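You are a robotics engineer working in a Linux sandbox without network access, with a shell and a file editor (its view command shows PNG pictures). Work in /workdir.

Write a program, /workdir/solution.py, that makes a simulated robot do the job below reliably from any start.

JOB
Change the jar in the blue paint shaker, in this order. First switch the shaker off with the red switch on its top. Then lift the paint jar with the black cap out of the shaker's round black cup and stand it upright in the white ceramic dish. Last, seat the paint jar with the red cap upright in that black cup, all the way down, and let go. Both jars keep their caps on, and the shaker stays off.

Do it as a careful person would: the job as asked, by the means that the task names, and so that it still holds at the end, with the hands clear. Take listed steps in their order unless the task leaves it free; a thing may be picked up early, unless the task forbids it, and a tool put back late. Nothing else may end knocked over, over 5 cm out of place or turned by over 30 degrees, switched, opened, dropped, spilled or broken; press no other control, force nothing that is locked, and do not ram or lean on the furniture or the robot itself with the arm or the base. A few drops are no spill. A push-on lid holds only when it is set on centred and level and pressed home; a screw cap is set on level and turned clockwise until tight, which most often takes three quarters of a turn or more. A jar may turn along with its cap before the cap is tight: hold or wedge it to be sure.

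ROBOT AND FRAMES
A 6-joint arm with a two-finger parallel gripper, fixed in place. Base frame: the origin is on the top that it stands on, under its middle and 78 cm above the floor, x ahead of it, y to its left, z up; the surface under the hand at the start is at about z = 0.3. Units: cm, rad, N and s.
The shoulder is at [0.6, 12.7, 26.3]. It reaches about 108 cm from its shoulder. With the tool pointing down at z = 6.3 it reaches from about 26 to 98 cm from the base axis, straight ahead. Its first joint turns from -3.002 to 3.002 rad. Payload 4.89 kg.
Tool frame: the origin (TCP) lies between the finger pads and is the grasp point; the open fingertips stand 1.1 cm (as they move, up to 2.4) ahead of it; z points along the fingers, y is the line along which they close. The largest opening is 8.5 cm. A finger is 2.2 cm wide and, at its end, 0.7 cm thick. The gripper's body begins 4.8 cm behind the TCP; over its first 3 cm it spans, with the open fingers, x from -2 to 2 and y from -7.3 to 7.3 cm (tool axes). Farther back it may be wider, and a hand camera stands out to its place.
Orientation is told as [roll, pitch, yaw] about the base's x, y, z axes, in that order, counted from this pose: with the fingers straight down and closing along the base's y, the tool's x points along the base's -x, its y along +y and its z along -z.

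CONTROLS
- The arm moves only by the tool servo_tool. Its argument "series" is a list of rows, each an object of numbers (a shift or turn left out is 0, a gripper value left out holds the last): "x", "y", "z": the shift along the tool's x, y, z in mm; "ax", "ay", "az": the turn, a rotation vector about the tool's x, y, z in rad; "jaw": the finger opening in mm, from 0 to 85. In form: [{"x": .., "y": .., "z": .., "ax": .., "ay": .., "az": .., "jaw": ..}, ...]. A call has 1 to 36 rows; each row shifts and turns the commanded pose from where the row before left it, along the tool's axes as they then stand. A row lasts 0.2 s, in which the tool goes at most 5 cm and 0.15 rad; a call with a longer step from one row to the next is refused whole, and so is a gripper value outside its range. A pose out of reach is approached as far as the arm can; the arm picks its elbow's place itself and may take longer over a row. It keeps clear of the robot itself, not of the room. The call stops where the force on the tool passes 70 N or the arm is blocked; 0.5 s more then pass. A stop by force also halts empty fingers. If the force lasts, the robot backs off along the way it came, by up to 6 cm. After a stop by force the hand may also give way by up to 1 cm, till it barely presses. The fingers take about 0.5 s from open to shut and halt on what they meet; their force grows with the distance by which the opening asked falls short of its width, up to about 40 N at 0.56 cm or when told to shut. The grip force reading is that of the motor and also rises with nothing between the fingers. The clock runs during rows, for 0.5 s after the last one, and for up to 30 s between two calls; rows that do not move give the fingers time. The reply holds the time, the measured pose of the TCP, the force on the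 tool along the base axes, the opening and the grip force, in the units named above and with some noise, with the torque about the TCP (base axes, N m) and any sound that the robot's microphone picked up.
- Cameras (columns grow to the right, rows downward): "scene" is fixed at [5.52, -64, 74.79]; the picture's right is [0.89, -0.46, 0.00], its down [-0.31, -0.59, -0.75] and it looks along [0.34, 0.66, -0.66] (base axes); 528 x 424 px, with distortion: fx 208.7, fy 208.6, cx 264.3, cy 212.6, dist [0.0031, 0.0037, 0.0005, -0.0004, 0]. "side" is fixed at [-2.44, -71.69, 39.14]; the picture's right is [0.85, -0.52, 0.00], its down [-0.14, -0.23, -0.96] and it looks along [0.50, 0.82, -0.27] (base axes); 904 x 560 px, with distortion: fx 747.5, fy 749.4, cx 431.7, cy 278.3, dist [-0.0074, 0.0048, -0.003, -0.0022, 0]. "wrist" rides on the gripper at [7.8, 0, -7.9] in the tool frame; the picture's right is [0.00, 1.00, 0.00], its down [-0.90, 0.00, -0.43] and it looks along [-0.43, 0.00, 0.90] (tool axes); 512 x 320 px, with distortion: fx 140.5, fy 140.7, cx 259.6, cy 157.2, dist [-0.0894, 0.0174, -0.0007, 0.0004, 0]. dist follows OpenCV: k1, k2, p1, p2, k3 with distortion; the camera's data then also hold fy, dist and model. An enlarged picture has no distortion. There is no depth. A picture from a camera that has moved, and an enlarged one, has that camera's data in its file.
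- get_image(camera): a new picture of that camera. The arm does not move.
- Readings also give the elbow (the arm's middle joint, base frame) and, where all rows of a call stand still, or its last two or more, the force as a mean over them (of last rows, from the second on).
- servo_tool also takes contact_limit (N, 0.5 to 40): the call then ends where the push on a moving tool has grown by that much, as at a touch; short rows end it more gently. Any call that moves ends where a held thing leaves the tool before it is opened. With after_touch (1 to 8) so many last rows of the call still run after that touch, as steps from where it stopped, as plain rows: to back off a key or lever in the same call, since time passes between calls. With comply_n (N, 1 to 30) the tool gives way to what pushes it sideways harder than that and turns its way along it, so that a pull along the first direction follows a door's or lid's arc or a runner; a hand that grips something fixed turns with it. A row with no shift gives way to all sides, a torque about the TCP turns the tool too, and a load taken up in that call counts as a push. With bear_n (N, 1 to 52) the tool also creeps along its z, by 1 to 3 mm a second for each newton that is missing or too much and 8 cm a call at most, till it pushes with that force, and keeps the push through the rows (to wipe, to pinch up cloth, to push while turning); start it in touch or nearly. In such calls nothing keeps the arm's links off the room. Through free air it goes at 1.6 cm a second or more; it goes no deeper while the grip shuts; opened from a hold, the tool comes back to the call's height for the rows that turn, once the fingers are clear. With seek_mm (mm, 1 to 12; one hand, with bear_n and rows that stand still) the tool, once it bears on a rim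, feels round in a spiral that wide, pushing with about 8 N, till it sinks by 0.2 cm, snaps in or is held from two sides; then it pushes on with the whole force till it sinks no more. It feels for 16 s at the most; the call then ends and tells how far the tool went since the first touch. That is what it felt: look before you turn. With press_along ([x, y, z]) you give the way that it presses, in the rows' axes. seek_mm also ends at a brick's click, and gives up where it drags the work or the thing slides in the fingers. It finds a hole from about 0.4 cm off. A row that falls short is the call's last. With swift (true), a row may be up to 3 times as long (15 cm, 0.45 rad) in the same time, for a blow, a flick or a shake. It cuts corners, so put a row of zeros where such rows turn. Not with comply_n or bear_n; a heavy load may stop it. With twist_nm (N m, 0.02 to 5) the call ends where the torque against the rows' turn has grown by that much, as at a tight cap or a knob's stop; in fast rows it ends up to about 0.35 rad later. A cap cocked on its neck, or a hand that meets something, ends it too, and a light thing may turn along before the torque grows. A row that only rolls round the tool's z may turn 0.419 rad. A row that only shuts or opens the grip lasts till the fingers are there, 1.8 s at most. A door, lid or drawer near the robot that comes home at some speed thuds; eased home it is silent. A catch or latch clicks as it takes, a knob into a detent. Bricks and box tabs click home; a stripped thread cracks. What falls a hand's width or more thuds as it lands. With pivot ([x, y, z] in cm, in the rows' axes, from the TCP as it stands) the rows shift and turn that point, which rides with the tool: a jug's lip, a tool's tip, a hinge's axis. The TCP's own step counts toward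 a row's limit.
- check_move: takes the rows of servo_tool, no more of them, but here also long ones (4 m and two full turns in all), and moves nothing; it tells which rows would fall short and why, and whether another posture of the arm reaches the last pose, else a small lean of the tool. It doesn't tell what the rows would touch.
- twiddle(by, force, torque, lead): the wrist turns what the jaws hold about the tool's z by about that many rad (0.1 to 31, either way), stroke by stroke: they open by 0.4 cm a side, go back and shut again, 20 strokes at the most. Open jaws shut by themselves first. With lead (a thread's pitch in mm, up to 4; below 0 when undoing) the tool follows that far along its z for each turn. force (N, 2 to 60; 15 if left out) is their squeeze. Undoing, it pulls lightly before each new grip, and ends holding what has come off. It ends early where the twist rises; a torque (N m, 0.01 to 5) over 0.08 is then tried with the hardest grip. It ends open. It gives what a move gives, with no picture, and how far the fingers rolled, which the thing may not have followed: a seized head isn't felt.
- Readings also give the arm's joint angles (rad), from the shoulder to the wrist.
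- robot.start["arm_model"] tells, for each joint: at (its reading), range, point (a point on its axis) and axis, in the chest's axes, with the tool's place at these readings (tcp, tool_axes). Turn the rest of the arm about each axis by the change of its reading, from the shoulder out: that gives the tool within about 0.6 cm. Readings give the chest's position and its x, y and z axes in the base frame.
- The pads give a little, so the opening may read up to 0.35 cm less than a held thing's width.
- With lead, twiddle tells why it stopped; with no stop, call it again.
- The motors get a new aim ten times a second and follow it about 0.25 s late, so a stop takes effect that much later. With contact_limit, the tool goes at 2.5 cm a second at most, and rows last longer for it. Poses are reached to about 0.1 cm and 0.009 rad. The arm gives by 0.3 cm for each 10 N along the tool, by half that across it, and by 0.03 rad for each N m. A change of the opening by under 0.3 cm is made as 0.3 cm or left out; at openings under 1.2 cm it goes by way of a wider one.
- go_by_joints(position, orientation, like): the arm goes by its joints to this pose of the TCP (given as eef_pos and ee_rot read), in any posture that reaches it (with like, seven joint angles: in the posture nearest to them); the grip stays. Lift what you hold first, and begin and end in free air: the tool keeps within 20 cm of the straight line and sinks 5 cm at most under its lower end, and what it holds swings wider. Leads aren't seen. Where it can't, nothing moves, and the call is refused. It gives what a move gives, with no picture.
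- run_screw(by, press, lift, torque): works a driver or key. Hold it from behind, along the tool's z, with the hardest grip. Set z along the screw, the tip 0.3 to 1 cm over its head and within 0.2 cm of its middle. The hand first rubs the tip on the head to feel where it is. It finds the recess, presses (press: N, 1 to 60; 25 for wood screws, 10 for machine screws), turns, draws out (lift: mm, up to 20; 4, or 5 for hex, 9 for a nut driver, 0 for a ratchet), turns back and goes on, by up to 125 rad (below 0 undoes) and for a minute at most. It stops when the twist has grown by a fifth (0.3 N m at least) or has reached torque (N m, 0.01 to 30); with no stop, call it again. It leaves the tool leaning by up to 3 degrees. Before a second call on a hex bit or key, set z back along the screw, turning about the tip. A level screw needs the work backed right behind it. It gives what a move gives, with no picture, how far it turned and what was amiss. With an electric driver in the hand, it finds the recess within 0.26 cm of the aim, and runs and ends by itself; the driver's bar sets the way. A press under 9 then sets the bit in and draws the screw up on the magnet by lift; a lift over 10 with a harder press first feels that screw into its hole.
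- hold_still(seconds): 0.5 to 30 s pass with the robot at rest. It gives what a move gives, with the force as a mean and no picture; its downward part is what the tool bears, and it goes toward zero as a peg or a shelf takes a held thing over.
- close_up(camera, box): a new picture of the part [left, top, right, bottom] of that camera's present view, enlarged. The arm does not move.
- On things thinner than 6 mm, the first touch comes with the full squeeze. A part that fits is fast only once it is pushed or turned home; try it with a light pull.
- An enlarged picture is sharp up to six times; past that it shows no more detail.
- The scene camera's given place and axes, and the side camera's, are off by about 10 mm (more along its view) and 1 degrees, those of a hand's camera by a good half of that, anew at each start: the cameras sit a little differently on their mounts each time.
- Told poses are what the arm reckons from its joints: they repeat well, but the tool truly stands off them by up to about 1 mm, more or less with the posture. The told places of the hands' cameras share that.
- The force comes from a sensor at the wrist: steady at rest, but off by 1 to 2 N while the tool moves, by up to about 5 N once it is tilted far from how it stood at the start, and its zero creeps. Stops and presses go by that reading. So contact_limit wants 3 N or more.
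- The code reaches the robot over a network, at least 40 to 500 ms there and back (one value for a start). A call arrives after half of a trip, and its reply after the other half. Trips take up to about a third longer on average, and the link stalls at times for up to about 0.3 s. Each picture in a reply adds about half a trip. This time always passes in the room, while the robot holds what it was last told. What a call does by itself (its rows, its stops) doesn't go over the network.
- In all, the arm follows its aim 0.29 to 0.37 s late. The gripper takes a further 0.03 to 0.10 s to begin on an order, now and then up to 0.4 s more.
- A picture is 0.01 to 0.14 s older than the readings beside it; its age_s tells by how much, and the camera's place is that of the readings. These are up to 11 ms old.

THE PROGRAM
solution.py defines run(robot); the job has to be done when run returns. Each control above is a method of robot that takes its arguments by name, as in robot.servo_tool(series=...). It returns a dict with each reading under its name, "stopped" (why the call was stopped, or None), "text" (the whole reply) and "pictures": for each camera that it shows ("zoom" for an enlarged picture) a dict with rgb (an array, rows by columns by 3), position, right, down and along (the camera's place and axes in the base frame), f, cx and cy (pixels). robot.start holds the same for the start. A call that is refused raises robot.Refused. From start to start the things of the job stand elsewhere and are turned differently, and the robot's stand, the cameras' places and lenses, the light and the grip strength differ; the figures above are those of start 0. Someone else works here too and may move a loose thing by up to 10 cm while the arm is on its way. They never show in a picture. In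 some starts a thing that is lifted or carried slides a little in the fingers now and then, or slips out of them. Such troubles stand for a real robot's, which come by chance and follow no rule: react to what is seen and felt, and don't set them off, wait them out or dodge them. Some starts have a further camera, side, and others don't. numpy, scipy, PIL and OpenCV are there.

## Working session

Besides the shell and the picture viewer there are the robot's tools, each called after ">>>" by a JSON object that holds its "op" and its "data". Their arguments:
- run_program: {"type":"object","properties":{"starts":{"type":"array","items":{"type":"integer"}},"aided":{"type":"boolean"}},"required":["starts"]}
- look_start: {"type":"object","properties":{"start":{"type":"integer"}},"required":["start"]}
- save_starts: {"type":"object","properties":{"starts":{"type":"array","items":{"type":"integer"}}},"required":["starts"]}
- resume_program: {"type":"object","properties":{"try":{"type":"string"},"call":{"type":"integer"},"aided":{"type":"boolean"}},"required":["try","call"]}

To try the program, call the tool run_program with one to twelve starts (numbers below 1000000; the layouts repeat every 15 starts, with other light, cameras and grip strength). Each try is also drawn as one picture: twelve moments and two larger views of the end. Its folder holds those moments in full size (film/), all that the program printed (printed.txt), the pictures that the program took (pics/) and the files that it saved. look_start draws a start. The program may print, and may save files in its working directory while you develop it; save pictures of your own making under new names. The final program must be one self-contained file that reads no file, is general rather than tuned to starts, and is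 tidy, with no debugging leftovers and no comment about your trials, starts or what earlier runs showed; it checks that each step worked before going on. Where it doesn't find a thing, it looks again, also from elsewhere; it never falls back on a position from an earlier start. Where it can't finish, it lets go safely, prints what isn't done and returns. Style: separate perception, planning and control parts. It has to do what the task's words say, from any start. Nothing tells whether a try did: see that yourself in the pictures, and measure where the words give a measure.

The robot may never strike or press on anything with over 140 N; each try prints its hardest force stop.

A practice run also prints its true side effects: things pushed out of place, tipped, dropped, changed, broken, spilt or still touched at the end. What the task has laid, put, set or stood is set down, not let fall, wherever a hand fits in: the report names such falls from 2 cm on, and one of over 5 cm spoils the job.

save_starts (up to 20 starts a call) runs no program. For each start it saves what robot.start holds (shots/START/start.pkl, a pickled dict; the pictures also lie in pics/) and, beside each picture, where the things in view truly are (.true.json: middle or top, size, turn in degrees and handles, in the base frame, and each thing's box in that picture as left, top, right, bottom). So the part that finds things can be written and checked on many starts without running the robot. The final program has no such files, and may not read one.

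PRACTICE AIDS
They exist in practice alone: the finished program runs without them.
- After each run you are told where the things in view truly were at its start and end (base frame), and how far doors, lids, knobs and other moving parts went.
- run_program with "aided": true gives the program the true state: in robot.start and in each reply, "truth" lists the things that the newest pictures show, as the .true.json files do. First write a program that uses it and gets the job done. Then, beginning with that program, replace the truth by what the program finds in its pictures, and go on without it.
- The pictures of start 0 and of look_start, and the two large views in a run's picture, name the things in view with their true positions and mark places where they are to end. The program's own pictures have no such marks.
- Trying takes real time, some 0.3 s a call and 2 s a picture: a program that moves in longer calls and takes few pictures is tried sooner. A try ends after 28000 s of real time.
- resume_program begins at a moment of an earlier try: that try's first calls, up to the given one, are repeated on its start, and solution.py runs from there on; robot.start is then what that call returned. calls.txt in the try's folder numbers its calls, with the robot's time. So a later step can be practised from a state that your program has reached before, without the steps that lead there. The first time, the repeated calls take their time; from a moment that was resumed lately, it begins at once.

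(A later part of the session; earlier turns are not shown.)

```bash
cd /workdir && ls && cat mk.sh && wc -l src/*.py solution.py && cat src/a_head.py
```

```text
armm.py
bench.py
cam.py
capcases.py
core.py
core_040.py
cups.pkl
ds.py
dv.py
e1.py
e2.py
e3.py
e4.py
e5.py
e6.py
e7.py
e8.py
ed.py
held.pkl
lampfit.py
lsum.sh
m.png
mk.sh
mounts.pkl
old
pics
proto.py
proto2.py
r94.pkl
runs
shk.pkl
shk_s.pkl
shots
show.py
solution.py
src
src_013
src_016
src_020
src_032
src_039
src_040
start0
t1.py
t10.py
t11.py
t12.py
t13.py
t14.py
t15.py
t16.py
t17.py
t18.py
t19.py
t2.py
t20.py
t21.py
t22.py
t23.py
t24.py
t3.py
t30.py
t31.py
t32.py
t33.py
t34.py
t35.py
t36.py
t37.py
t38.py
t39.py
t4.py
t40.py
t41.py
t5.py
t50.py
t51.py
t52.py
t53.py
t54.py
t55.py
t56.py
t57.py
t58.py
t6.py
t60.py
t61.py
t62.py
t63.py
t64.py
t65.py
t66.py
t67.py
t68.py
t69.py
t7.py
t70.py
t71.py
t72.py
t73.py
t74.py
t8.py
t80.py
t81.py
t82.py
t83.py
t84.py
t85.py
t86.py
t87.py
t88.py
t89.py
t9.py
t90.py
t91.py
t92.py
t93.py
t94.py
t95.py
t96.py
t97.py
t98.py
t_cal.py
t_px.py
tab.pkl
tr.py
v
#!/bin/sh
cd /workdir; cat src/a_head.py src/b_see.py src/c_plan.py src/d_act.py > core.py
for x in "$@"; do :; done
cat core.py "$@" > solution.py; python -c "import ast;ast.parse(open('solution.py').read())"; wc -l core.py
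   127 src/a_head.py
   462 src/b_see.py
   319 src/c_plan.py
   469 src/d_act.py
    12 src/z_chk.py
    58 src/z_dev.py
    41 src/z_drop.py
    43 src/z_drop2.py
    52 src/z_lay.py
     9 src/z_r105.py
    12 src/z_r105b.py
    26 src/z_r105c.py
     6 src/z_r158.py
    13 src/z_res.py
  1377 solution.py
  3026 total
"""Changes the jar in the paint shaker.

Switches the shaker off, moves the black-capped jar from its cup to the dish and seats the
red-capped jar in the cup. Lengths are in cm and angles in rad. The shaker's frame has its
origin on the bench under the cup, its x toward the shaker's back and its z up.
"""
from contextlib import suppress
from functools import partial
from itertools import combinations, compress, islice
from operator import itemgetter

import cv2
import numpy as np
from numpy.linalg import norm
from scipy.ndimage import maximum_filter
from scipy.optimize import least_squares
from scipy.sparse import coo_matrix
from scipy.sparse.csgraph import dijkstra
from scipy.spatial.transform import Rotation

UP = np.array([0.0, 0.0, 1.0])

# Shapes of the things.
HOUSING = np.array([[-7.1, -5.0, 0.0], [3.9, 5.0, 4.8]])
ROCKER = np.array([-5.05, -2.7, 5.3])
CUP_FLOOR, CUP_RIM = 5.6, 7.7
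CUP_DEPTH = CUP_RIM - CUP_FLOOR
JAR_HEIGHT, JAR_RADIUS, CAP_HEIGHT, CAP_RADIUS = 4.77, 1.75, 1.2, 1.58
JAR_BANDS = ((1.64, 1.41), (1.73, 2.83), (1.76, 4.28))  # radius, and depth under the cap's top
CAP_SHAPE = ((1.6, 0.0), (1.6, CAP_HEIGHT))
GLASS_SHAPE = ((1.45, 1.6), (1.72, 2.1), (1.72, 4.35), (1.45, 4.55))
DISH_FLOOR, DISH_RIM, DISH_RADIUS = 0.4, 2.5, 5.0

# The bench, in the shaker's frame.
WALL_BEHIND_SHAKER = 11.0
OPEN_BENCH = np.array([[-65.0, -30.0, 0.0], [-25.0, 25.0, 0.0]])
CLEAR_MAT = np.array([[-52.0, -16.0, 0.3], [-31.0, -12.0, 0.3]])
POTS = np.array([[-26.0, -25.0, 0.0], [-14.0, -25.0, 0.0]])
LOW_BOXES = np.array([[[-120.0, -120.0, -3.0], [20.0, 120.0, 0.5]],  # the top itself
                      [[-46.1, -5.6, 0.0], [-35.9, 40.0, 7.7]],  # the model truck
                      [[-17.0, -15.5, 0.0], [-15.0, 18.0, 6.0]],  # its boom
                      [[-18.7, -15.2, 0.0], [-13.3, -9.8, 3.0]],  # the boom's turntable
                      [[-2.0, -29.6, 0.0], [7.5, -20.4, 3.2]],  # the lamp's base with its switch
                      [[-3.5, 20.5, 0.0], [3.0, 55.0, 6.3]],  # the paint rack's front row
                      [[-40.5, -48.0, 0.0], [-21.0, -33.0, 5.0]],  # the tin and the mixing cups
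                      [[-2.2, -2.2, 0.0], [2.2, 2.2, CUP_RIM]], HOUSING])
TALL_BOXES = np.array([[[3.0, 20.5, 0.0], [11.0, 55.0, 16.0]],  # the paint rack's back row
                       [[-6.0, -70.0, 0.0], [11.0, -34.0, 30.0]]])  # the parts cabinet

# The robot: its stand and the post on it in the base frame, how near its wrist may fold to its shoulder, and in
# the tool's frame its camera's rough place and capsules round the hand and a held jar.
STAND = np.array([[-10.5, -21.5, 0.0], [16.0, 12.0, 10.8]])
POST = ((-7.0, -17.8, 12.0), (-7.0, -17.8, 84.0))
FOLD_LIMIT = 15.2
WRIST_CAMERA = np.array([7.8, 0.0, -7.9])
HAND_PARTS = [((3.7, 0, -11.5), (8.5, 0, -9.4), 2.4), ((-5, 0, -8), (-5, 0, -10.5), 2.2),
              ((0, -5.6, -8.3), (0, 5.6, -8.3), 1.7), ((0, -5.2, -5.5), (0, 5.2, -5.5), 2.2),
              ((0, -3.2, -1), (0, 3.2, -1), 1.6), ((0, 0, 1), (0.9, 0, 4), 1.9)]

# How a jar is held and carried.
GRIP_POINT = np.array([0.0, 0.0, 1.2])
GRIP_BELOW_TOP = 0.8
GRIP_LEAN, LOWEST_LEAN = 0.25, -1.1
CARRY_HEIGHT = 13.7
UPRIGHT_WITHIN = 0.17
JAW_OPEN_MM, JAW_WIDE_MM = 54, 76
# Where to aim it in turn, ahead of the cup's middle and to its left.
CUP_AIMS = ((0, 0), (0, 0), (0.19, 0), (-0.19, 0), (0.1, 0.17), (-0.1, -0.17), (0.1, -0.17), (-0.1, 0.17),
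            (0.36, 0), (-0.36, 0))


class Trouble(Exception):
    """A part of the job did not go as it should."""


def unit(v):
    v = np.asarray(v, float)
    return v / (norm(v, axis=-1, keepdims=True) + 1e-12)


def wrapped(angle):
    return (angle + np.pi) % (2 * np.pi) - np.pi


def at_height(point, z):
    return np.array([point[0], point[1], z], float)


def apart(a, b):
    """The level distance of two points."""
    return np.hypot(a[0] - b[0], a[1] - b[1])


def box_gap(points, box):
    return norm(np.maximum(np.maximum(box[0] - points, points - box[1]), 0), axis=-1)


def lattice(low, high, counts):
    return np.stack(np.meshgrid(*map(np.linspace, low, high, counts)), -1).reshape(-1, len(low))


def ring(radius, start=0.0, end=2 * np.pi, count=60):
    """Points of a level arc about the origin."""
    turn = start + (end - start) * (np.arange(count) + 0.5) / count
    return radius * np.stack([np.cos(turn), np.sin(turn), 0 * turn], -1)


class Frame:
    """Where a thing is, and how it is turned about the plumb line."""

    def __init__(self, origin, yaw=0.0):
        self.origin, self.yaw = np.array(origin, float), yaw
        self.axes = Rotation.from_euler("z", yaw).as_matrix()

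    def to_base(self, points):
        return self.origin + np.asarray(points, float) @ self.axes.T

    def from_base(self, points):
        return (points - self.origin) @ self.axes


class LooseJar:
    """A jar in any way of resting: its foot is tilted out of plumb toward the heading yaw."""

    def __init__(self, middle, top_to_foot):
        self.middle, self.top_to_foot = middle, top_to_foot
        self.tilt, self.yaw = np.arccos(-top_to_foot[2]), np.arctan2(top_to_foot[1], top_to_foot[0])
```

```bash
cd /workdir && cat src/b_see.py
```

```text
# ---------------------------------------------------------------- perception

class View:
    """A picture with the geometry of its camera; mount is a correction in the camera's own axes."""

    def __init__(self, picture, mount=(0.0,) * 6):
        self.rgb = np.ascontiguousarray(picture["rgb"])
        self.size = np.array(self.rgb.shape[1::-1])
        told = np.array([picture["right"], picture["down"], picture["along"]], float).T
        self.place = picture["position"] + told @ mount[:3]
        self.axes = told @ Rotation.from_rotvec(mount[3:]).as_matrix()
        self.focal = np.array([picture["f"], picture.get("fy", picture["f"])])
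        self.middle = np.array([picture["cx"], picture["cy"]]) - 0.5
        self.dist = np.array(picture.get("dist", np.zeros(5)), float)

    def project(self, points):
        local = (points - self.place) @ self.axes
        x, y = np.moveaxis(local[..., :2] / np.maximum(local[..., 2:], 1e-3), -1, 0)
        if self.dist.any():
            k1, k2, p1, p2, k3 = self.dist
            rr = np.minimum(x * x + y * y, 9.0)
            radial = 1 + rr * (k1 + rr * (k2 + rr * k3))
            x, y = (x * radial + 2 * p1 * x * y + p2 * (rr + 2 * x * x),
                    y * radial + p1 * (rr + 2 * y * y) + 2 * p2 * x * y)
        return np.clip(np.stack([x, y], -1) * self.focal + self.middle, -9999, 9999)

    def sees(self, points, margin=0):
        pixels = self.project(points)
        return ((pixels >= margin) & (pixels <= self.size - 1 - margin)).all(-1)

    def sample(self, image, points):
        """The image's values where a list or a table of points falls."""
        pixels = self.project(points).astype(np.float32)
        values = cv2.remap(image, pixels.reshape(len(pixels), -1, 2), None, cv2.INTER_LINEAR)
        return values.reshape(pixels.shape[:-1] + image.shape[2:])

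    def log_colour(self, blur):
        return np.log(cv2.GaussianBlur(self.rgb.astype(np.float32), (0, 0), blur) + 10)

    def facing(self, point):
        """Axes at a point: level and toward the camera, across that, and up."""
        toward = unit(at_height(self.place - point, 0) + [1e-6, 0, 0])
        return np.c_[toward, np.cross(UP, toward), UP]

    def rising_ray(self, point):
        """The step from a point toward the camera that gains 1 cm of height."""
        return (self.place - point) / (self.place - point)[2]

    def silhouette(self, points, count):
        """Points spread evenly along the outline of a convex body, given points of its surface."""
        pixels = self.project(points)
        hull = cv2.convexHull(pixels.astype(np.float32), returnPoints=False)[:, 0]
        hull = np.r_[hull, hull[0]]
        run = np.r_[0, np.cumsum(norm(np.diff(pixels[hull], axis=0), axis=1))]
        even = np.linspace(0, run[-1], count, endpoint=False)
        return np.array([np.interp(even, run, column) for column in points[hull].T]).T


class Edges:
    """Tells how well outlines follow the colour steps in a view."""

    def __init__(self, view, blur):
        self.view, self.reach, self.image = view, 1.2 * blur, view.log_colour(blur)

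    def score(self, outlines):
        """A value from 0 to 1 for each case; an outline is a table of points with a row for each case."""
        return np.concatenate([self._steps(outline) for outline in outlines], axis=1).mean(1)

    def _steps(self, outline):
        pixels = self.view.project(outline)
        along = np.gradient(pixels, axis=1)
        across = self.reach * along[..., ::-1] * [1, -1] / (norm(along, axis=-1, keepdims=True) + 1e-9)
        a, b = (cv2.remap(self.image, (pixels + side * across).astype(np.float32), None, cv2.INTER_LINEAR,
                          borderMode=cv2.BORDER_REPLICATE) for side in (1, -1))
        step = norm(a - b, axis=-1)
        return step / (step + 0.2) * ((pixels > 0) & (pixels < self.view.size - 1)).all(-1)


class Grain:
    """Tells how well the edges in a view run along an outline; edges that cross it count against it."""

    def __init__(self, view, blur):
        image = view.log_colour(blur)
        slope = 2.4 * blur * (np.gradient(image, axis=1) + 1j * np.gradient(image, axis=0))
        size = norm(slope, axis=-1)
        field = (slope ** 2).sum(-1) / (size * (size + 0.2) + 1e-9)
        self.view, self.field = view, np.dstack([field.real, field.imag]).astype(np.float32)

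    def score(self, outline, tangents):
        across = -(tangents @ [1, 1j]) ** 2
        return (self.view.sample(self.field, outline) * np.c_[across.real, across.imag]).sum(-1).mean(-1)


def best_of(score, rows):
    values = np.concatenate([score(part) for part in np.array_split(rows, len(rows) // 4000 + 1)])
    return rows[np.argmax(values)], values.max()


def climb(score, guess, span, counts=9, rounds=5):
    """The best parameters near a guess and their score, by ever finer grids; score takes rows of them."""
    best, span = np.array(guess, float), np.array(span, float)
    for _ in range(rounds):
        counts = np.where(span > 0, counts, 1)
        best, value = best_of(score, lattice(best - span, best + span, counts))
        span, counts = span * 2.2 / np.maximum(counts - 1, 1), 5
    return best, value


def tints(view):
    """For each pixel, how much it looks like each of the job's colours; in warm light less blue will do."""
    def ramp(values, low, high):
        return np.clip((values - low) / (high - low), 0, 1).astype(np.float32)

    r, g, b = np.moveaxis(view.log_colour(0.7), -1, 0)
    grey = np.clip(np.percentile(b - r, 75), -0.32, -0.2)
    return {"blue": ramp(b - r - grey, 0.15, 0.35) * ramp(b - g, 0.45, 0.3),
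            "red": ramp(r - g, 0.4, 0.65) * ramp(g - b, 0.85, 0.6),
            "reddish": ramp(r - g, 0.27, 0.45) * ramp(g - b, 0.85, 0.6),
            "black": ramp(np.maximum(r, b) - np.percentile(r, 80), -0.45, -0.7) * ramp(r - g, 0.85, 0.6)}


def level_grid(middle, half, pitch):
    """A square table of points in the level plane through middle."""
    ticks = np.arange(-half, half + pitch / 2, pitch)
    x, y = np.meshgrid(ticks, ticks)
    return np.stack([x, y, 0 * x], -1) + middle


def peaks(values, grid, least, count):
    """The places of the highest local maxima, best first."""
    found = (values == maximum_filter(values, 11)) & (values > least)
    return grid[found][np.argsort(-values[found])[:count]]


def correlate(values, kernel):
    return cv2.filter2D(values.astype(np.float32), -1, kernel.astype(np.float32), borderType=cv2.BORDER_CONSTANT)


def standing_out(view, tint, grid):
    """For each point of a level grid, how much more tinted than its surroundings a disc of four cells' radius is."""
    plan, seen = view.sample(tint, grid), view.sees(grid)
    reach = norm(level_grid(0, 7, 1), axis=-1)
    inner, outer = (correlate(plan * seen, mask) / np.maximum(correlate(seen, mask), 0.6 * mask.sum())
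                    for mask in (reach <= 3.6, (reach > 5) & (reach <= 7)))
    return inner - outer


def blobs(view, tint, radius, middle, half, count):
    """Places on middle's level where a tinted disc of about this radius stands out."""
    grid = level_grid(middle, half, radius / 4)
    return peaks(standing_out(view, tint, grid), grid, 0.2, count)


def shared_blobs(views, colour, near):
    """Places at any height where all views show a tinted blob of a jar's size; plain and near ones first."""
    grids = np.array([level_grid(at_height(near, z), 35, JAR_RADIUS / 4) for z in np.arange(1.8, 11, 1.4)])
    tinted = [tints(view)[colour] for view in views]
    votes = np.min([[standing_out(view, tint, grid) for grid in grids] for view, tint in zip(views, tinted)], axis=0)
    return peaks(votes / (1 + norm((grids - near)[..., :2], axis=-1) / 25), grids, 0.15, 4)


def circles(view, radius, middle, half, count):
    """Places on middle's level round which edges follow a circle of this radius."""
    grid = level_grid(middle, half, radius / 12)
    plan = np.log(cv2.GaussianBlur(view.sample(view.rgb, grid).astype(np.float32), (0, 0), 1.0) + 10)
    slope = np.gradient(plan, axis=1) + 1j * np.gradient(plan, axis=0)
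    field = (slope ** 2).sum(-1) / ((abs(slope) ** 2).sum(-1) + 0.05 ** 2) * view.sees(grid, 3)
    spoke = level_grid(0, 14, 1) @ [1, 1j, 0]
    band = np.clip(1.5 - abs(abs(spoke) - 12), 0, 1)
    kernel = np.exp(2j * np.angle(spoke)) * band / band.sum()
    return peaks(correlate(field.real, kernel.real) + correlate(field.imag, kernel.imag), grid, 0.35, count)


def placed(points, rows):
    """Points of a thing's own frame in the base frame, once for each row of (x, y, yaw)."""
    flat = (points[:, 0] + 1j * points[:, 1]) * np.exp(1j * rows[:, 2:3]) + rows[:, :1] + 1j * rows[:, 1:2]
    return np.stack([flat.real, flat.imag, np.broadcast_to(points[:, 2], flat.shape)], -1)


def shared_specks(first, second, grid):
    """Rays, each in its camera's axes, to specks that both views show near the grid's level."""
    def texture(view):
        grey = np.log(view.sample(view.rgb, grid).astype(np.float32).mean(2) + 10)
        band = cv2.GaussianBlur(grey, (0, 0), 1.2) - cv2.GaussianBlur(grey, (0, 0), 8)
        return (128 + 120 * np.tanh(5 * band)).astype(np.uint8)

    def flow(source, target, cells):
        return cv2.calcOpticalFlowPyrLK(source, target, cells, None, winSize=(21, 21), maxLevel=4)[0]

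    a, b = texture(first), texture(second)
    shared = (first.sees(grid, 15) & second.sees(grid, 15)).astype(np.uint8)
    corners = cv2.goodFeaturesToTrack(a, 250, 0.03, 10, mask=shared, blockSize=7)
    if corners is None:
        return np.zeros((2, 0, 3))
    found = flow(a, b, corners)
    good = norm(flow(b, a, found) - corners, axis=2)[:, 0] < 0.5
    steps = np.array([grid[0, 1], grid[1, 0]]) - grid[0, 0]
    return [(grid[0, 0] + cells[good, 0] @ steps - view.place) @ view.axes
            for view, cells in ((first, corners), (second, found))]


def fit_mount(pictures, spots):
    """How the wrist camera sits off its told place, from pictures and the spot each shows; None if that is unsure."""
    pairs = [(i, j) for i, j in combinations(range(len(pictures)), 2) if apart(spots[i], spots[j]) < 1]
    grids, mount = [level_grid(spot, 18, 0.07) for spot in spots], np.zeros(6)

    def misses(trial, specks):
        views = [View(picture, trial) for picture in pictures]
        gaps = [unit(np.cross(a @ views[i].axes.T, b @ views[j].axes.T)) @ (views[i].place - views[j].place)
                for (i, j), (a, b) in zip(pairs, specks)]
        return np.concatenate(gaps + [trial / [30, 30, 30, 0.6, 0.6, 0.6]])

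    for _ in range(3):
        specks = [shared_specks(View(pictures[i], mount), View(pictures[j], mount), grids[i]) for i, j in pairs]
        fit = least_squares(misses, mount, args=(specks,), loss="cauchy", f_scale=0.03,
                            x_scale=[1, 1, 1, 0.03, 0.03, 0.03])
        mount = fit.x
    return mount if np.sum(abs(fit.fun) < 0.05) > max(60, 0.4 * len(fit.fun)) else None


def fit_shaker(view, guess, yaws):
    """The shaker's frame in a close-up, and how far its blue top, red rocker and black cup agree with it."""
    tint = tints(view)
    tint["black"] *= 1 - tint["blue"]
    top = lattice((-6.2, -4.2, 4.7), (3.0, 4.2, 4.7), (7, 7, 1))
    parts = {"blue": top[(norm(top[:, :2], axis=1) > 2.9) & (norm(top - ROCKER, axis=1) > 1.6)],
             "reddish": ROCKER + lattice((-0.6, -0.4, 0), (0.6, 0.4, 0), (3, 2, 1)),
             "black": ring(1.9, count=10) + 6.5 * UP}

    def shares(rows):
        return np.array([view.sample(tint[name], placed(points, rows)).mean(1) for name, points in parts.items()])

    cases = lattice((-5, -5, yaws[0]), (5, 5, yaws[1]), (21, 21, 49)) + at_height(guess, 0)
    best = best_of(lambda rows: [2, 1, 1] @ shares(rows), cases)[0]
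    ball = np.vstack([ring(0.7 * np.cos(a), count=16) + 0.7 * np.sin(a) * UP for a in np.linspace(-1.5, 1.5, 9)])
    housing = (lattice(HOUSING[0] + 0.7, HOUSING[1] - 0.7, (2, 2, 2))[:, None] + ball).reshape(-1, 3)
    rocker = ROCKER + lattice((-1.0, -0.62, -0.5), (1.0, 0.62, 0.1), (2, 2, 2))
    for blur, span in ((3.0, (0.9, 0.9, 0.15)), (1.3, (0.25, 0.25, 0.04))):
        edges, frame = Edges(view, blur), Frame(at_height(best, 0), best[2])
        outlines = [frame.from_base(view.silhouette(frame.to_base(body), count))
                    for body, count in ((housing, 80), (rocker, 20))]
        best = climb(lambda rows: edges.score([placed(line, rows) for line in outlines]), best, span, rounds=4)[0]
    return Frame(at_height(best, 0), best[2]), shares(best[None]).prod()


def fit_cup(view, guess, rise):
    """The middle of the cup's mouth within rise of the guess's height, from its rim and its foot; or None."""
    axes, edges = view.facing(guess), Edges(view, 1.2)
    arcs = [(ring(radius, -half, half, count) - drop * UP) @ axes.T for radius, drop, half, count in
            ((2.33, 0.0, 1.9, 40), (1.95, 0.0, 1.5, 30), (2.33, 2.37, 1.3, 30))]

    def score(rows):
        return edges.score([arc + (guess + rows @ axes.T)[:, None] for arc in arcs])

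    axes[:, 2] = view.rising_ray(guess)
    rough = climb(score, np.zeros(3), (1.0, 1.0, 0), 41, 2)[0]
    best, fit = climb(score, rough, (0.1, 0.1, rise), (7, 7, 9))
    return guess + axes @ best if fit > 0.3 else None


def cap_skin(view, top):
    """Points about a cap's top: on its near wall, and on the top itself, which glare may pale."""
    wall = np.vstack([ring(CAP_RADIUS, -0.9, 0.9, 10) - drop * UP for drop in (0.4, 0.8)])
    return np.vstack([wall @ view.facing(top).T, ring(1.2, count=14)])


def fit_cap(view, colour, guess, aside, rise):
    """The middle of a level cap's top within aside of the guess's ray and rise of its height, or None."""
    axes = view.facing(guess)
    axes[:, 2] = view.rising_ray(guess)
    rim, skin, tint = ring(CAP_RADIUS), cap_skin(view, guess), tints(view)[colour]

    def score(edges, rows):
        tops = (guess + rows @ axes.T)[:, None]
        return edges.score([tops + rim]) + 0.3 * view.sample(tint, tops + skin).mean(1)

    coarse, fine = Edges(view, 2.2), Edges(view, 1.2)
    span = np.array([aside, aside, rise])
    best = climb(partial(score, coarse), np.zeros(3), span, 2 * (span / [0.2, 0.2, 0.6]).astype(int) + 3, 2)[0]
    top = guess + axes @ climb(partial(score, fine), best, (0.15, 0.15, 0.5), 7)[0]
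    on, inside, outside = fine.score([top + np.array([1, 0.85, 1.15])[:, None, None] * rim])
    return top if on - (inside + outside) / 2 > 0.2 and view.sample(tint, top + skin).mean() > 0.53 else None


def jar_outline(view, middle, top_to_foot, pitch):
    """Points that show of a jar's outline, its tangents in the picture there, and points on the cap's near side."""
    across = unit(np.cross(top_to_foot, view.place - middle) + 1e-6)
    axes = np.array([np.cross(across, top_to_foot), across, top_to_foot])

    def skin(shape, *arc):
        return middle + np.vstack([ring(radius, *arc) + (drop - JAR_HEIGHT / 2) * UP for radius, drop in shape]) @ axes

    near, far = (view.silhouette(skin(shape, 0, 2 * np.pi, 36), int(girth / pitch))
                 for shape, girth in ((CAP_SHAPE, 11), (GLASS_SHAPE, 13)))
    if top_to_foot @ (view.place - middle) > 0:
        near, far = far, near
    cover = view.project(near).astype(np.float32)
    shows = [True] * len(near) + [cv2.pointPolygonTest(cover, tuple(p), False) < 0 for p in view.project(far)]
    tangents = np.vstack([unit(np.roll(p, -1, 0) - np.roll(p, 1, 0)) for p in map(view.project, (near, far))])
    return np.vstack([near, far])[shows], tangents[shows], skin(((1.5, 0.3), (1.5, 0.9)), -1, 1, 4)


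def fit_loose_jar(views, colour, guess):
    """A jar in any way of resting near a guess, from close-ups taken from several sides; or None."""
    coarse, fine = ([Grain(view, max(1.0, blur * view.focal[0] / norm(view.place - guess))) for view in views]
                    for blur in (0.16, 0.06))
    tinted = [tints(view)[colour] for view in views]

    def best_shift(grains, pitch, middle, axis, shifts):
        score = np.where(middle[2] + shifts[:, 2] < 1.5 + 0.7 * abs(axis[2]), -9.0, 0.0)  # sunk into the bench
        for grain, tint in zip(grains, tinted):
            outline, tangents, skin = jar_outline(grain.view, middle, axis, pitch)
            score += grain.score(outline + shifts[:, None], tangents)
            score += 0.3 * grain.view.sample(tint, skin + shifts[:, None]).mean(1)
        return score.max() / len(views), middle + shifts[np.argmax(score)], axis

    def refined(fit):
        for grains, step in ((coarse, 0.2), (coarse, 0.2), (coarse, 0.1), (fine, 0.1), (fine, 0.1), (fine, 0.05)):
            shifts = step * lattice((-1.5,) * 3, (1.5,) * 3, (5, 5, 5))
            fit = max((best_shift(grains, 0.25, fit[1], unit(fit[2] + step * way), shifts)
                       for way in np.vstack([np.zeros(3), np.eye(3), -np.eye(3)])), key=itemgetter(0))
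        return fit

    shifts = lattice((-2.4, -2.4, -3.0), (2.4, 2.4, 1.8), (15, 15, 11))
    axes = np.vstack([ring(np.sin(tilt), count=round(16 * np.sin(tilt)) or 1) - np.cos(tilt) * UP
                      for tilt in np.linspace(0, np.pi, 9)])
    rough = sorted((best_shift(coarse, 0.7, guess, axis, shifts) for axis in axes), key=itemgetter(0))
    score, middle, axis = max(map(refined, rough[-8:]), key=itemgetter(0))
    return LooseJar(middle, axis) if score > 0.57 else None


def is_empty_cup(jar, cup):
    """The empty cup looks like a black jar, but like one that is sunk into the cup's wall."""
    return apart(jar.middle, cup) < 3 and jar.middle[2] < CUP_RIM - 0.1 + 0.9 * np.sin(jar.tilt)


def fit_tipped_jar(view, guess, hinge):
    """The middle of the top and the axis of a nearly upright jar, which may have tipped about a level hinge."""
    axes = np.c_[np.cross(hinge, UP), hinge, UP]
    to_near_side = view.facing(guess).T @ axes
    outlines = [ring(CAP_RADIUS, count=90)] + [(ring(radius, -1.2, 1.2, 20) - drop * UP) @ to_near_side
                                               for radius, drop in JAR_BANDS]

    def score(edges, rows):
        tipped = Rotation.from_rotvec(rows[:, 3:] * [0, -1, 0]).as_matrix()
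        fit = edges.score([guess + (line @ tipped + rows[:, None, :3]) @ axes.T for line in outlines])
        return fit - abs(rows[:, 2:]) @ [0.015, 0.15]

    coarse, fine = Edges(view, 2.5), Edges(view, 1.2)
    rough = [climb(partial(score, coarse), (0, 0, z, 0), span, (9, 5, 7, 9), 2)[0]
             for z in (0.2, -0.7, -1.6) for span in ((0.6, 0.3, 0.45, 0), (0.8, 0.3, 0.45, 0.4))]
    fits = [climb(partial(score, fine), row, (0.25, 0.1, 0.25, 0.05), 7, 4) for row in rough]
    best = max(fits, key=lambda fit: fit[1])[0]
    return guess + axes @ best[:3], Rotation.from_rotvec(best[3] * hinge).apply(UP)


def fit_rim(view, guess, half_arc, span):
    """The middle of the dish's floor, if the part of its rim toward the camera shows; else None."""
    edges, arc = Edges(view, 1.5), ring(DISH_RADIUS, -half_arc, half_arc) @ view.facing(guess).T
    best, fit = climb(lambda rows: edges.score([rows[:, None] + arc]), at_height(guess, DISH_RIM), (span, span, 0), 15)
    return at_height(best, DISH_FLOOR) if fit > 0.62 else None


def fit_dish(view, guess):
    """The middle of the dish's floor in a close-up, if a white bowl of its size is there; else None."""
    colour = view.log_colour(1.0)
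    for middle in circles(view, DISH_RADIUS, at_height(guess, DISH_RIM), 9, 2):
        r, g, b = np.percentile(view.sample(colour, np.vstack([ring(3.2), ring(4.0)]) + middle - UP), 65, axis=0)
        around = np.median(view.sample(colour, ring(7.5) + at_height(middle, 0))[:, 2])
        if -0.5 < b - r < 0.15 and abs(r - g) < 0.22 and b > around + 0.05:
            return fit_rim(view, middle, np.pi, 0.5)
    return None


class Eyes:
    """Takes pictures and finds the job's things in them; a finder yields what it finds, likeliest first."""

    def __init__(self, robot, arm):
        self.robot, self.arm = robot, arm
        self.cameras = sorted(robot.start["pictures"], key=lambda name: name != "wrist")
        self.mounts = {camera: np.zeros(6) for camera in self.cameras}
        wrist = View(robot.start["pictures"]["wrist"])
        self.wrist_in_tool = arm.in_tool(wrist.place), arm.axes.T @ wrist.axes

    def look(self, camera="wrist"):
        return View(self.robot.get_image(camera=camera)["pictures"][camera], self.mounts[camera])

    def enlarged(self, point, half, camera="wrist"):
        """An enlarged picture that shows the room for about half cm above and below a point."""
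        picture = dict(self.robot.start["pictures"][camera])
        if camera == "wrist":
            place, axes = self.wrist_in_tool
            picture["position"] = self.arm.in_base(place)
            picture["right"], picture["down"], picture["along"] = (self.arm.axes @ axes).T
        view = View(picture, self.mounts[camera])
        share = 2.2 * half * view.focal[1] / norm(point - view.place) / view.size[1]
        reach = np.clip(share, 1 / 6, 1) * view.size / 2
        middle = np.clip(view.project(point), reach, view.size - reach)
        box = [int(round(side)) for side in np.r_[middle - reach, middle + reach]]
        return self.robot.close_up(camera=camera, box=box)["pictures"]["zoom"]

    def close_up(self, point, half, camera="wrist"):
        return View(self.enlarged(point, half, camera), self.mounts[camera])

    @staticmethod
    def _area(near, z):
        """Middle and half width of the level square to search: round a thing's last place, or all within reach."""
        return (z * UP, 100) if near is None else (at_height(near.origin, z), 22)

    def weighed_shakers(self, camera, near=None):
        """The shaker's frame, with a weight for how sure its place is."""
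        view = self.look(camera)
        yaws = (-np.pi, np.pi) if near is None else (near.yaw - 1, near.yaw + 1)
        for place in blobs(view, tints(view)["blue"], 5.5, *self._area(near, 4), count=4):
            frame, fit = fit_shaker(self.close_up(place + UP, 9, camera), place, yaws)
            if fit > 0.2:
                sight = view.place - place
                yield frame, (fit * sight[2] / (sight @ sight)) ** 2

    def shakers(self, camera, near=None):
        return (frame for frame, _ in self.weighed_shakers(camera, near))

    def cup(self, shaker, rise):
        return fit_cup(self.close_up(shaker.to_base(7 * UP), 4.5), shaker.to_base(CUP_RIM * UP), rise)

    def dishes(self, camera, near=None):
        for place in circles(self.look(camera), DISH_RADIUS, *self._area(near, DISH_RIM), count=3):
            middle = fit_dish(self.close_up(place, 10, camera), place)
            if middle is not None:
                yield Frame(middle)

    def cap(self, colour, guess):
        """The top of a standing jar that is expected close under the hand."""
        return fit_cap(self.close_up(guess - UP, 4.5), colour, guess, 1.0, 1.2)

    def jars(self, colour, camera, near=None):
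        """Standing jars, each as a frame at the middle of its top."""
        top = None if near is None else self.cap(colour, near.origin)
        if top is not None:
            yield Frame(top)
        view = self.look(camera)
        for z in (JAR_HEIGHT, CUP_FLOOR + JAR_HEIGHT):
            for place in blobs(view, tints(view)[colour], JAR_RADIUS, *self._area(near, z), count=3):
                top = fit_cap(self.close_up(place, 5, camera), colour, place, 2.0, 0 if near is None else 2.8)
                if top is not None:
                    yield Frame(top)

    def held_jar(self, colour):
        """The foot and the axis of the jar in the fingers."""
        guess = self.arm.in_base(GRIP_POINT) + GRIP_BELOW_TOP * UP
        view = self.close_up(guess - 2.5 * UP, 4.5)
        top, axis = fit_tipped_jar(view, guess, unit(at_height(self.arm.axes[:, 1], 0)))
        if view.sample(tints(view)[colour], top + cap_skin(view, top)).mean() < 0.3:
            return None
        return top - JAR_HEIGHT * axis, axis

    def tilt(self, top):
        """How far the jar with that top leans toward the wrist camera or away from it."""
        view = self.close_up(top - UP, 4.5)
        return np.arccos(fit_tipped_jar(view, top, view.facing(top)[:, 1])[1][2])
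```

```bash
cd /workdir && cat src/c_plan.py
```

```text
# ---------------------------------------------------------------- planning

def tool_axes(yaw, lean):
    """The tool's axes when its fingers lean from plumb toward the heading yaw."""
    yaw, lean = np.broadcast_arrays(yaw, lean)
    ahead = np.stack([np.cos(yaw), np.sin(yaw), 0 * yaw], -1)
    y = np.cross(UP, ahead)
    z = np.sin(lean)[..., None] * ahead - np.cos(lean)[..., None] * UP
    return np.stack([np.cross(y, z), y, z], -1)


class Pose:
    """A place of the TCP, with the hand's heading and its lean away from plumb."""

    def __init__(self, place, yaw, lean=0.0):
        self.place, self.yaw, self.lean = np.array(place, float), yaw, lean

    @classmethod
    def gripping(cls, point, yaw, lean, in_tool=GRIP_POINT):
        """The pose that brings a point given in the tool's frame to a point of the room."""
        return cls(point - tool_axes(yaw, lean) @ in_tool, yaw, lean)

    @property
    def axes(self):
        return tool_axes(self.yaw, self.lean)

    def shifted(self, by):
        return Pose(self.place + by, self.yaw, self.lean)

    def carrying(self):
        """The same pose at carrying height."""
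        return Pose.gripping(at_height(self.place + self.axes @ GRIP_POINT, CARRY_HEIGHT), self.yaw, self.lean)

    def row(self):
        return np.r_[self.place, self.yaw, self.lean]


def beads(corners, radius, gap=3.0):
    """Spheres (x, y, z, radius) strung along a line of corners."""
    corners = np.array(corners, float)
    runs = [np.linspace(a, b, int(norm(b - a) / gap) + 1, endpoint=False)
            for a, b in zip(corners, corners[1:])]
    middles = np.vstack(runs + [corners[-1:]])
    return np.c_[middles, np.full(len(middles), radius)]


def bench_obstacles():
    """What stands or hangs above carrying height at the bench, as spheres in the shaker's frame."""
    mouth, axis = np.array([-21.5, 8.0, 52.5]), unit([0.40, -0.17, 0.90])
    a = unit(np.cross(axis, [0, 1, 0]))
    turn = np.linspace(0, 2 * np.pi, 13)[:, None]
    rim = mouth + 1.4 * axis + 4.5 * (np.cos(turn) * a + np.sin(turn) * np.cross(axis, a))
    lamp = [beads(rim, 1.9), beads([mouth + 4 * axis], 5.2), beads([mouth + 8 * axis, mouth + 11 * axis], 2.8),
            beads([(-15.5, 5.5, 62), (4.4, -24.3, 47.4), (4, -25, 5)], 1.8, 4.0)]
    lens = [(-45.7, 55), (-45.7, 43.1), (-44.7, 40.8), (-42.4, 39.8),
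            (-37.2, 39.8), (-34.9, 40.8), (-33.9, 43.1), (-33.9, 55)]
    magnifier = [beads([(x, y, 47.4) for x, y in lens], 1.6), beads([(-49.4, 45.5, 47.4), (-49.4, 52, 47.4)], 0.7),
                 beads([(-29.4, 48.8, 48.5), (1, 59, 55)], 2.5, 4.0)]
    pots = [beads(ring(1.9, count=6) + pot + z * UP, 1.8) for pot in POTS for z in (3.5, 7.1)]
    sticks = [beads([(-11, -23.4, 9.5), (-9.6, -23, 12.5), (-9.6, -27, 12.5), (-11, -26.6, 9.5)], 1.0, 2.0)]
    truck_cab = [beads([(-41, 35, 5.5)], 5.5)]
    plugs = [beads([(9.5, y, 15)], 2.8) for y in (-11, 13)]
    return np.vstack(lamp + magnifier + pots + sticks + truck_cab + plugs)


class Planner:
    """Keeps the links and the hand off the bench's obstacles, the wall and the robot's own stand."""

    def __init__(self, start, shaker):
        model = start["arm_model"]
        joint = np.array(model["point"]) + start["chest position"]
        side = np.array(model["axis"][1])
        self.shoulder = joint[0]
        self.offsets = [(joint[i] - joint[0]) @ side for i in (1, 4, 5)]
        self.upper, self.fore = (norm(np.cross(joint[j] - joint[i], side)) for i, j in ((1, 3), (3, 4)))
        self.link = abs((joint[6] - joint[5]) @ model["axis"][5])
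        self.hand = norm(np.array(model["tcp"]) - model["point"][6]) + abs(joint[5][2] - joint[6][2])
        self.roll_range = model["range"][6]
        self.shunned = []
        self.anchor(shaker)

    def anchor(self, shaker):
        self.shaker = shaker
        bench = bench_obstacles()
        self.spheres = np.vstack([np.c_[shaker.to_base(bench[:, :3]), bench[:, 3]], beads(POST, 2.8, 4.0)])

    def bearing(self, place):
        return np.arctan2(place[1] - self.shoulder[1], place[0] - self.shoulder[0])

    def _links(self, rows):
        """Capsules of arm and hand at each pose, and whether the joints reach it."""
        def at(*point):
            return rows[:, :3] + axes @ np.array(point, float)

        axes = tool_axes(rows[:, 3], rows[:, 4])
        out_upper, out_fore, out_wrist = self.offsets
        wrist = at(0, 0, -self.hand)
        rel = wrist - self.shoulder
        radius = np.hypot(rel[:, 0], rel[:, 1])
        swing = np.arctan2(rel[:, 1], rel[:, 0]) - np.arcsin(out_wrist / np.maximum(radius, out_wrist))
        ahead = np.c_[np.cos(swing), np.sin(swing), 0 * swing]
        side = np.cross(UP, ahead)
        link = unit(np.cross(axes[:, :, 2], side))
        knee = wrist - self.link * link
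        far, high = ((knee - self.shoulder) * ahead).sum(1), knee[:, 2] - self.shoulder[2]
        span = np.hypot(far, high)
        cosine = (self.upper ** 2 + span ** 2 - self.fore ** 2) / (2 * self.upper * span)
        rise = (np.arctan2(high, far) + np.arccos(np.clip(cosine, -1, 1)))[:, None]
        elbow = self.shoulder + self.upper * (np.cos(rise) * ahead + np.sin(rise) * UP)
        arm = [(self.shoulder + out_upper * side, elbow + out_upper * side, 5.0),
               (elbow + (out_upper + 1) * side, elbow + (out_fore + 2) * side, 5.5),
               (elbow + out_fore * side, knee + (out_fore - out_wrist) * side, 3.8),
               (knee + (out_fore - out_wrist - 2) * side, knee, 4.0),
               (knee - link, wrist + link, 4.0)]
        hand = [(at(0, 0, -self.hand - 2), at(0, 0, -7), 4.0)] + [(at(*a), at(*b), r) for a, b, r in HAND_PARTS]
        roll = swing - rows[:, 3]
        reached = (radius > 20) & (span < self.upper + self.fore - 3) \
            & (roll > self.roll_range[0] + 0.3) & (roll < self.roll_range[1] - 0.3)
        return arm, hand, reached

    def clearance(self, rows, slack=0.0):
        """Per pose the least gap of the robot to the obstacles (shrunk by slack), the wall, its stand and itself."""
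        rows = np.atleast_2d(rows)
        arm, hand, reached = self._links(rows)
        middles, radii = self.spheres[:, :3], self.spheres[:, 3] - slack
        gaps = norm(arm[3][0] - self.shoulder, axis=1) - FOLD_LIMIT
        for a, b, radius in arm + hand:
            v = b - a
            vv = (v * v).sum(1)[:, None]
            wv = v @ middles.T - (a * v).sum(1)[:, None]
            ww = (middles ** 2).sum(1) - 2 * a @ middles.T + (a * a).sum(1)[:, None]
            t = np.clip(wv / vv, 0, 1)
            gap = np.sqrt(np.maximum(ww - 2 * t * wv + t * t * vv, 0)) - radii
            gaps = np.minimum(gaps, gap.min(1) - radius)
        for a, b, radius in hand:
            for point in (a, (a + b) / 2, b):
                body = np.hypot(*(point - self.shoulder)[:, :2].T) - 9.0
                local = self.shaker.from_base(point)
                room = [WALL_BEHIND_SHAKER - local[:, 0]] + [box_gap(local, box) for box in TALL_BOXES]
                gaps = np.minimum(gaps, np.min([box_gap(point, STAND), body, *room], axis=0) - radius)
        return np.where(reached, gaps, -9.0)

    def has_room(self, pose):
        return self.clearance(pose.row(), slack=2.5)[0] > -0.3

    def is_tight(self, poses):
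        return self.clearance([pose.row() for pose in poses]).min() < 0

    def _toll(self, rows):
        return 1 + 60 * np.exp(-np.clip(self.clearance(rows), -6, None) / 1.5)

    def _low_toll(self, poses, tops=()):
        """The toll of poses near the bench, where the low things on it and jars with these tops count as well."""
        rows = np.array([pose.row() for pose in poses])
        arm, hand, _ = self._links(rows)
        jars = [self.shaker.from_base(top) + [[-1.5, -1.5, -JAR_HEIGHT], [1.5, 1.5, 0]] for top in tops]
        gaps = [box_gap(self.shaker.from_base(np.linspace(a, b, 5)), box).min(0) - radius
                for a, b, radius in arm[3:] + hand[:-1] for box in [*LOW_BOXES, *jars]]
        return self._toll(rows) + 25 * np.exp(-np.min(gaps, axis=0) / 0.5)

    def shun(self, pose):
        """Has later poses at this place headed another way, if there is room for that."""
        self.shunned.append(pose)

    def _dislike(self, poses):
        """For each pose, how many shunned ones stood about there with their fingers closing the same way."""
        rows = np.array([pose.row() for pose in poses])
        return sum((apart(rows.T, shunned.place) < 5) * np.exp(-(np.sin(rows[:, 3] - shunned.yaw) / 0.45) ** 2)
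                   for shunned in self.shunned)

    def hover_pose(self, top):
        """A pose at carrying height, headed so that there is room all the way down to a cap's top at that place."""
        turns = np.radians(np.arange(-150, 151, 10))
        grips = [Pose.gripping(top - GRIP_BELOW_TOP * UP, yaw, GRIP_LEAN) for yaw in self.bearing(top) + turns]
        hovers = [grip.carrying() for grip in grips]
        cost = 2 * turns ** 2 + self._low_toll(grips) + self._low_toll(hovers) + 8 * self._dislike(grips)
        return hovers[np.argmin(cost)]

    def views_round(self, point):
        """Three poses at carrying height that view a point from places far apart, as near to it as room allows."""
        def spread(trio):
            return min(apart(cameras[a], cameras[b]) for a, b in combinations(trio, 2))

        yaw = self.hover_pose(at_height(point, CARRY_HEIGHT)).yaw
        for behind, aside in ((2, 3), (6, 6), (9, 9), (11, 13)):
            ways = lattice((yaw - 1.2, -behind, -aside), (yaw + 1.2, 4, aside), (7, 3, 3))
            poses = [Pose.gripping(Frame(point, heading).to_base((x, y, 0)), heading, GRIP_LEAN).carrying()
                     for heading, x, y in ways]
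            room = self.clearance([pose.row() for pose in poses])
            merit = np.where(room > 1.0, room - 3 * self._dislike(poses), -np.inf)
            fit = (room > 1.0) & (merit >= min(np.sort(merit)[-8], 2.5))
            cameras = {pose: pose.place + pose.axes @ WRIST_CAMERA for pose in compress(poses, fit)}
            trio = max(combinations(cameras, 3), key=spread, default=None)
            if trio and spread(trio) > 5:
                return sorted(trio, key=lambda pose: pose.yaw)
        return []

    def toppled_grip(self, jar, dish, other):
        """How to take a toppled jar: pose, opening, and how far off its foot is if this grip can right it, else None.

        Righting takes a hand that is headed toward the foot. Where the bench, the dish or the
        other jar leaves no room for that, any grip will do to fetch the jar out.
        """
        to_foot = JAR_HEIGHT - CAP_HEIGHT / 2 if jar.tilt < 2.2 else JAR_HEIGHT / 2
        in_dish, on_cup = apart(jar.middle, dish) < DISH_RADIUS, apart(jar.middle, self.shaker.origin) < 4
        turns, leans = lattice((-2.8, -0.84), (2.8, 0.6), (57, 13)).T
        yaws = self.bearing(jar.middle) + turns
        askew = abs(np.sin(yaws - jar.yaw)) * np.sin(jar.tilt)
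        end_to_end = askew > 0.4
        rights = (abs(wrapped(yaws - jar.yaw)) * np.sin(jar.tilt) < 0.4) & (leans > -0.1) & ~in_dish
        points = jar.middle + rights[:, None] * (JAR_HEIGHT / 2 - to_foot) * jar.top_to_foot
        points[:, 2] = np.maximum(points[:, 2], CUP_RIM + 1.6 if on_cup else 2.0)
        poses = [Pose.gripping(*way) for way in zip(points, yaws, leans)]
        awkward = 100 * np.where(end_to_end, 0.16 + in_dish + np.cos(yaws - jar.yaw) ** 2, askew ** 2) - 16 * rights
        awkward += 8 * abs(leans - 0.36) + 40 * self._dislike(poses)
        best = np.argmin(self._low_toll(poses, [other]) + awkward)
        return poses[best], JAW_WIDE_MM if end_to_end[best] else JAW_OPEN_MM, to_foot if rights[best] else None

    def laying_pose(self, lean, tilt, to_foot, dish, other):
        """The pose that sets a toppled jar, taken at this lean, down on the clear mat.

        It ends on its foot where the grip and the turn allow, and else on its side.
        """
        grip = (0, 0, JAR_RADIUS)
        if to_foot:
            upright = lean - tilt
            lean = max(upright, LOWEST_LEAN) if upright > LOWEST_LEAN - 0.6 else max(upright + np.pi / 2, -0.8)
            sine, cosine = np.sin(lean - upright), abs(np.cos(lean - upright))
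            grip = ((JAR_HEIGHT / 2 - to_foot) * sine, 0, to_foot * cosine + JAR_RADIUS * sine)
        ways = [(spot, turn) for spot in self.shaker.to_base(lattice(*CLEAR_MAT, (6, 2, 1)))
                for turn in np.radians(np.arange(-120, 81, 10))]  # farther left, a low hand meets the forearm
        poses = [Pose.gripping(Frame(spot, self.bearing(spot) + turn).to_base(grip), self.bearing(spot) + turn, lean)
                 for spot, turn in ways]
        awkward = [turn ** 2 + 30 * max(0, 12 - apart(spot, dish), 9 - apart(spot, other)) for spot, turn in ways]
        return poses[np.argmin(self._low_toll(poses, [other]) + awkward + 8 * self._dislike(poses))]

    def _plumb_pose(self, shaker, place):
        bearing = self.bearing(shaker.origin)
        return Pose(shaker.to_base(place), bearing + wrapped(shaker.yaw - bearing))

    def switch_view(self, shaker):
        """A pose beside the shaker from which the wrist camera sees all of its top."""
        return self._plumb_pose(shaker, (-1.5, -6.5, 15.5))

    def switch_pose(self, shaker, z=14.0):
        """A plumb pose whose shut fingertips are over the rocker's front end, which bears the O."""
        return self._plumb_pose(shaker, at_height(ROCKER - [1.5, 0, 0], z))

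    def lookouts(self, count=3):
        """For a few roomy spots over the open bench, poses that view the spot from different sides."""
        def poses(spot):
            return [Pose(spot + z * UP, self.bearing(spot) + turn, lean)
                    for turn, lean, z in ((-0.8, 0, 24), (0, 0.45, 18), (0.8, 0, 24), (0, -0.2, 17))]

        spots = self.shaker.to_base(lattice(*OPEN_BENCH, (9, 12, 1)))
        toll = np.array([self._toll(np.array([pose.row() for pose in poses(spot)])).max() for spot in spots])
        cost = toll + 0.03 * norm(spots - spots.mean(0), axis=1) + 0.03 * abs(norm(spots[:, :2], axis=1) - 55)
        chosen = []
        for i in np.argsort(cost):
            if toll[i] < 8 and all(apart(spots[i], other) > 15 for other in chosen):
                chosen.append(spots[i])
        return [poses(spot) for spot in chosen[:count]]

    def _short_route(self, a, b):
        """Poses for a short way, which bows out where there is no room to turn on the spot."""
        t = np.linspace(0, 1, 13)[1:, None]
        straight = (1 - t) * a.row() + t * b.row()
        if self.clearance(straight).min() > 0:
            return [b]
        bows = lattice((-6, -6, 0, 0, -0.3), (6, 6, 0, 0, 0.3), (5, 5, 1, 1, 3))
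        ways = straight + np.sin(np.pi * t) * bows[:, None]
        cost = self._toll(ways.reshape(-1, 5)).reshape(len(bows), -1).mean(1) + norm(bows * [1, 1, 1, 1, 10], axis=1)
        return [Pose(row[:3], *row[3:]) for row in ways[np.argmin(cost)]]

    def route(self, a, b, step=2.0):
        """Poses from a to b, never lower than both, that trade length against room."""
        def posed(places):
            da, db = norm(places - a.place, axis=1), norm(places - b.place, axis=1)
            t = (da / (da + db + 1e-9))[:, None]
            return np.c_[places, (1 - t) * a.row()[3:] + t * b.row()[3:]]

        def cost(p, q):
            n = int(norm(q - p)) + 2
            return self._toll(posed(np.linspace(p, q, 2 * n + 1)[1::2])).mean() * norm(q - p)

        if norm(b.place - a.place) < 3 * step:
            return self._short_route(a, b)
        low = np.minimum(a.place, b.place) - [14, 14, 0]
        high = np.maximum(a.place, b.place) + [14, 14, 3]
        ticks = [a.place[i] + step * np.arange(np.ceil((low[i] - a.place[i]) / step),
                                               np.floor((high[i] - a.place[i]) / step) + 1) for i in range(3)]
        grid = np.stack(np.meshgrid(*ticks, indexing="ij"), -1)
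        cell = np.arange(grid[..., 0].size).reshape(grid.shape[:3])
        grid = grid.reshape(-1, 3)
        toll = self._toll(posed(grid))
        edges = []
        for move in np.array(list(np.ndindex(3, 3, 3))[14:]) - 1:
            i, j = (cell[tuple(slice(max(0, -k), n - max(0, k)) for k, n in zip(way, cell.shape))].ravel()
                    for way in (move, -move))
            edges.append((norm(move) * (toll[i] + toll[j]), i, j))
        weight, i, j = map(np.concatenate, zip(*edges))
        here, goal = (int(np.argmin(norm(grid - p.place, axis=1))) for p in (a, b))
        graph = coo_matrix((weight, (i, j)), shape=(len(grid),) * 2).tocsr()
        toward = dijkstra(graph, directed=False, indices=goal, return_predecessors=True)[1]
        places = [a.place]
        while here != goal:
            here = toward[here]
            places.append(grid[here])
        places[-1] = b.place
        spent = np.r_[0, np.cumsum([cost(p, q) for p, q in zip(places, places[1:])])]
        corners, i = [a.place], 0
        while i < len(places) - 1:
            i = next(j for j in range(len(places) - 1, i, -1)
                     if cost(places[i], places[j]) <= 1.02 * (spent[j] - spent[i]) + 1e-6)
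            corners.append(places[i])
        dense = np.vstack([np.linspace(p, q, int(norm(q - p) / step) + 2)[1:] for p, q in zip(corners, corners[1:])])
        return [Pose(row[:3], *row[3:]) for row in posed(dense)]
```

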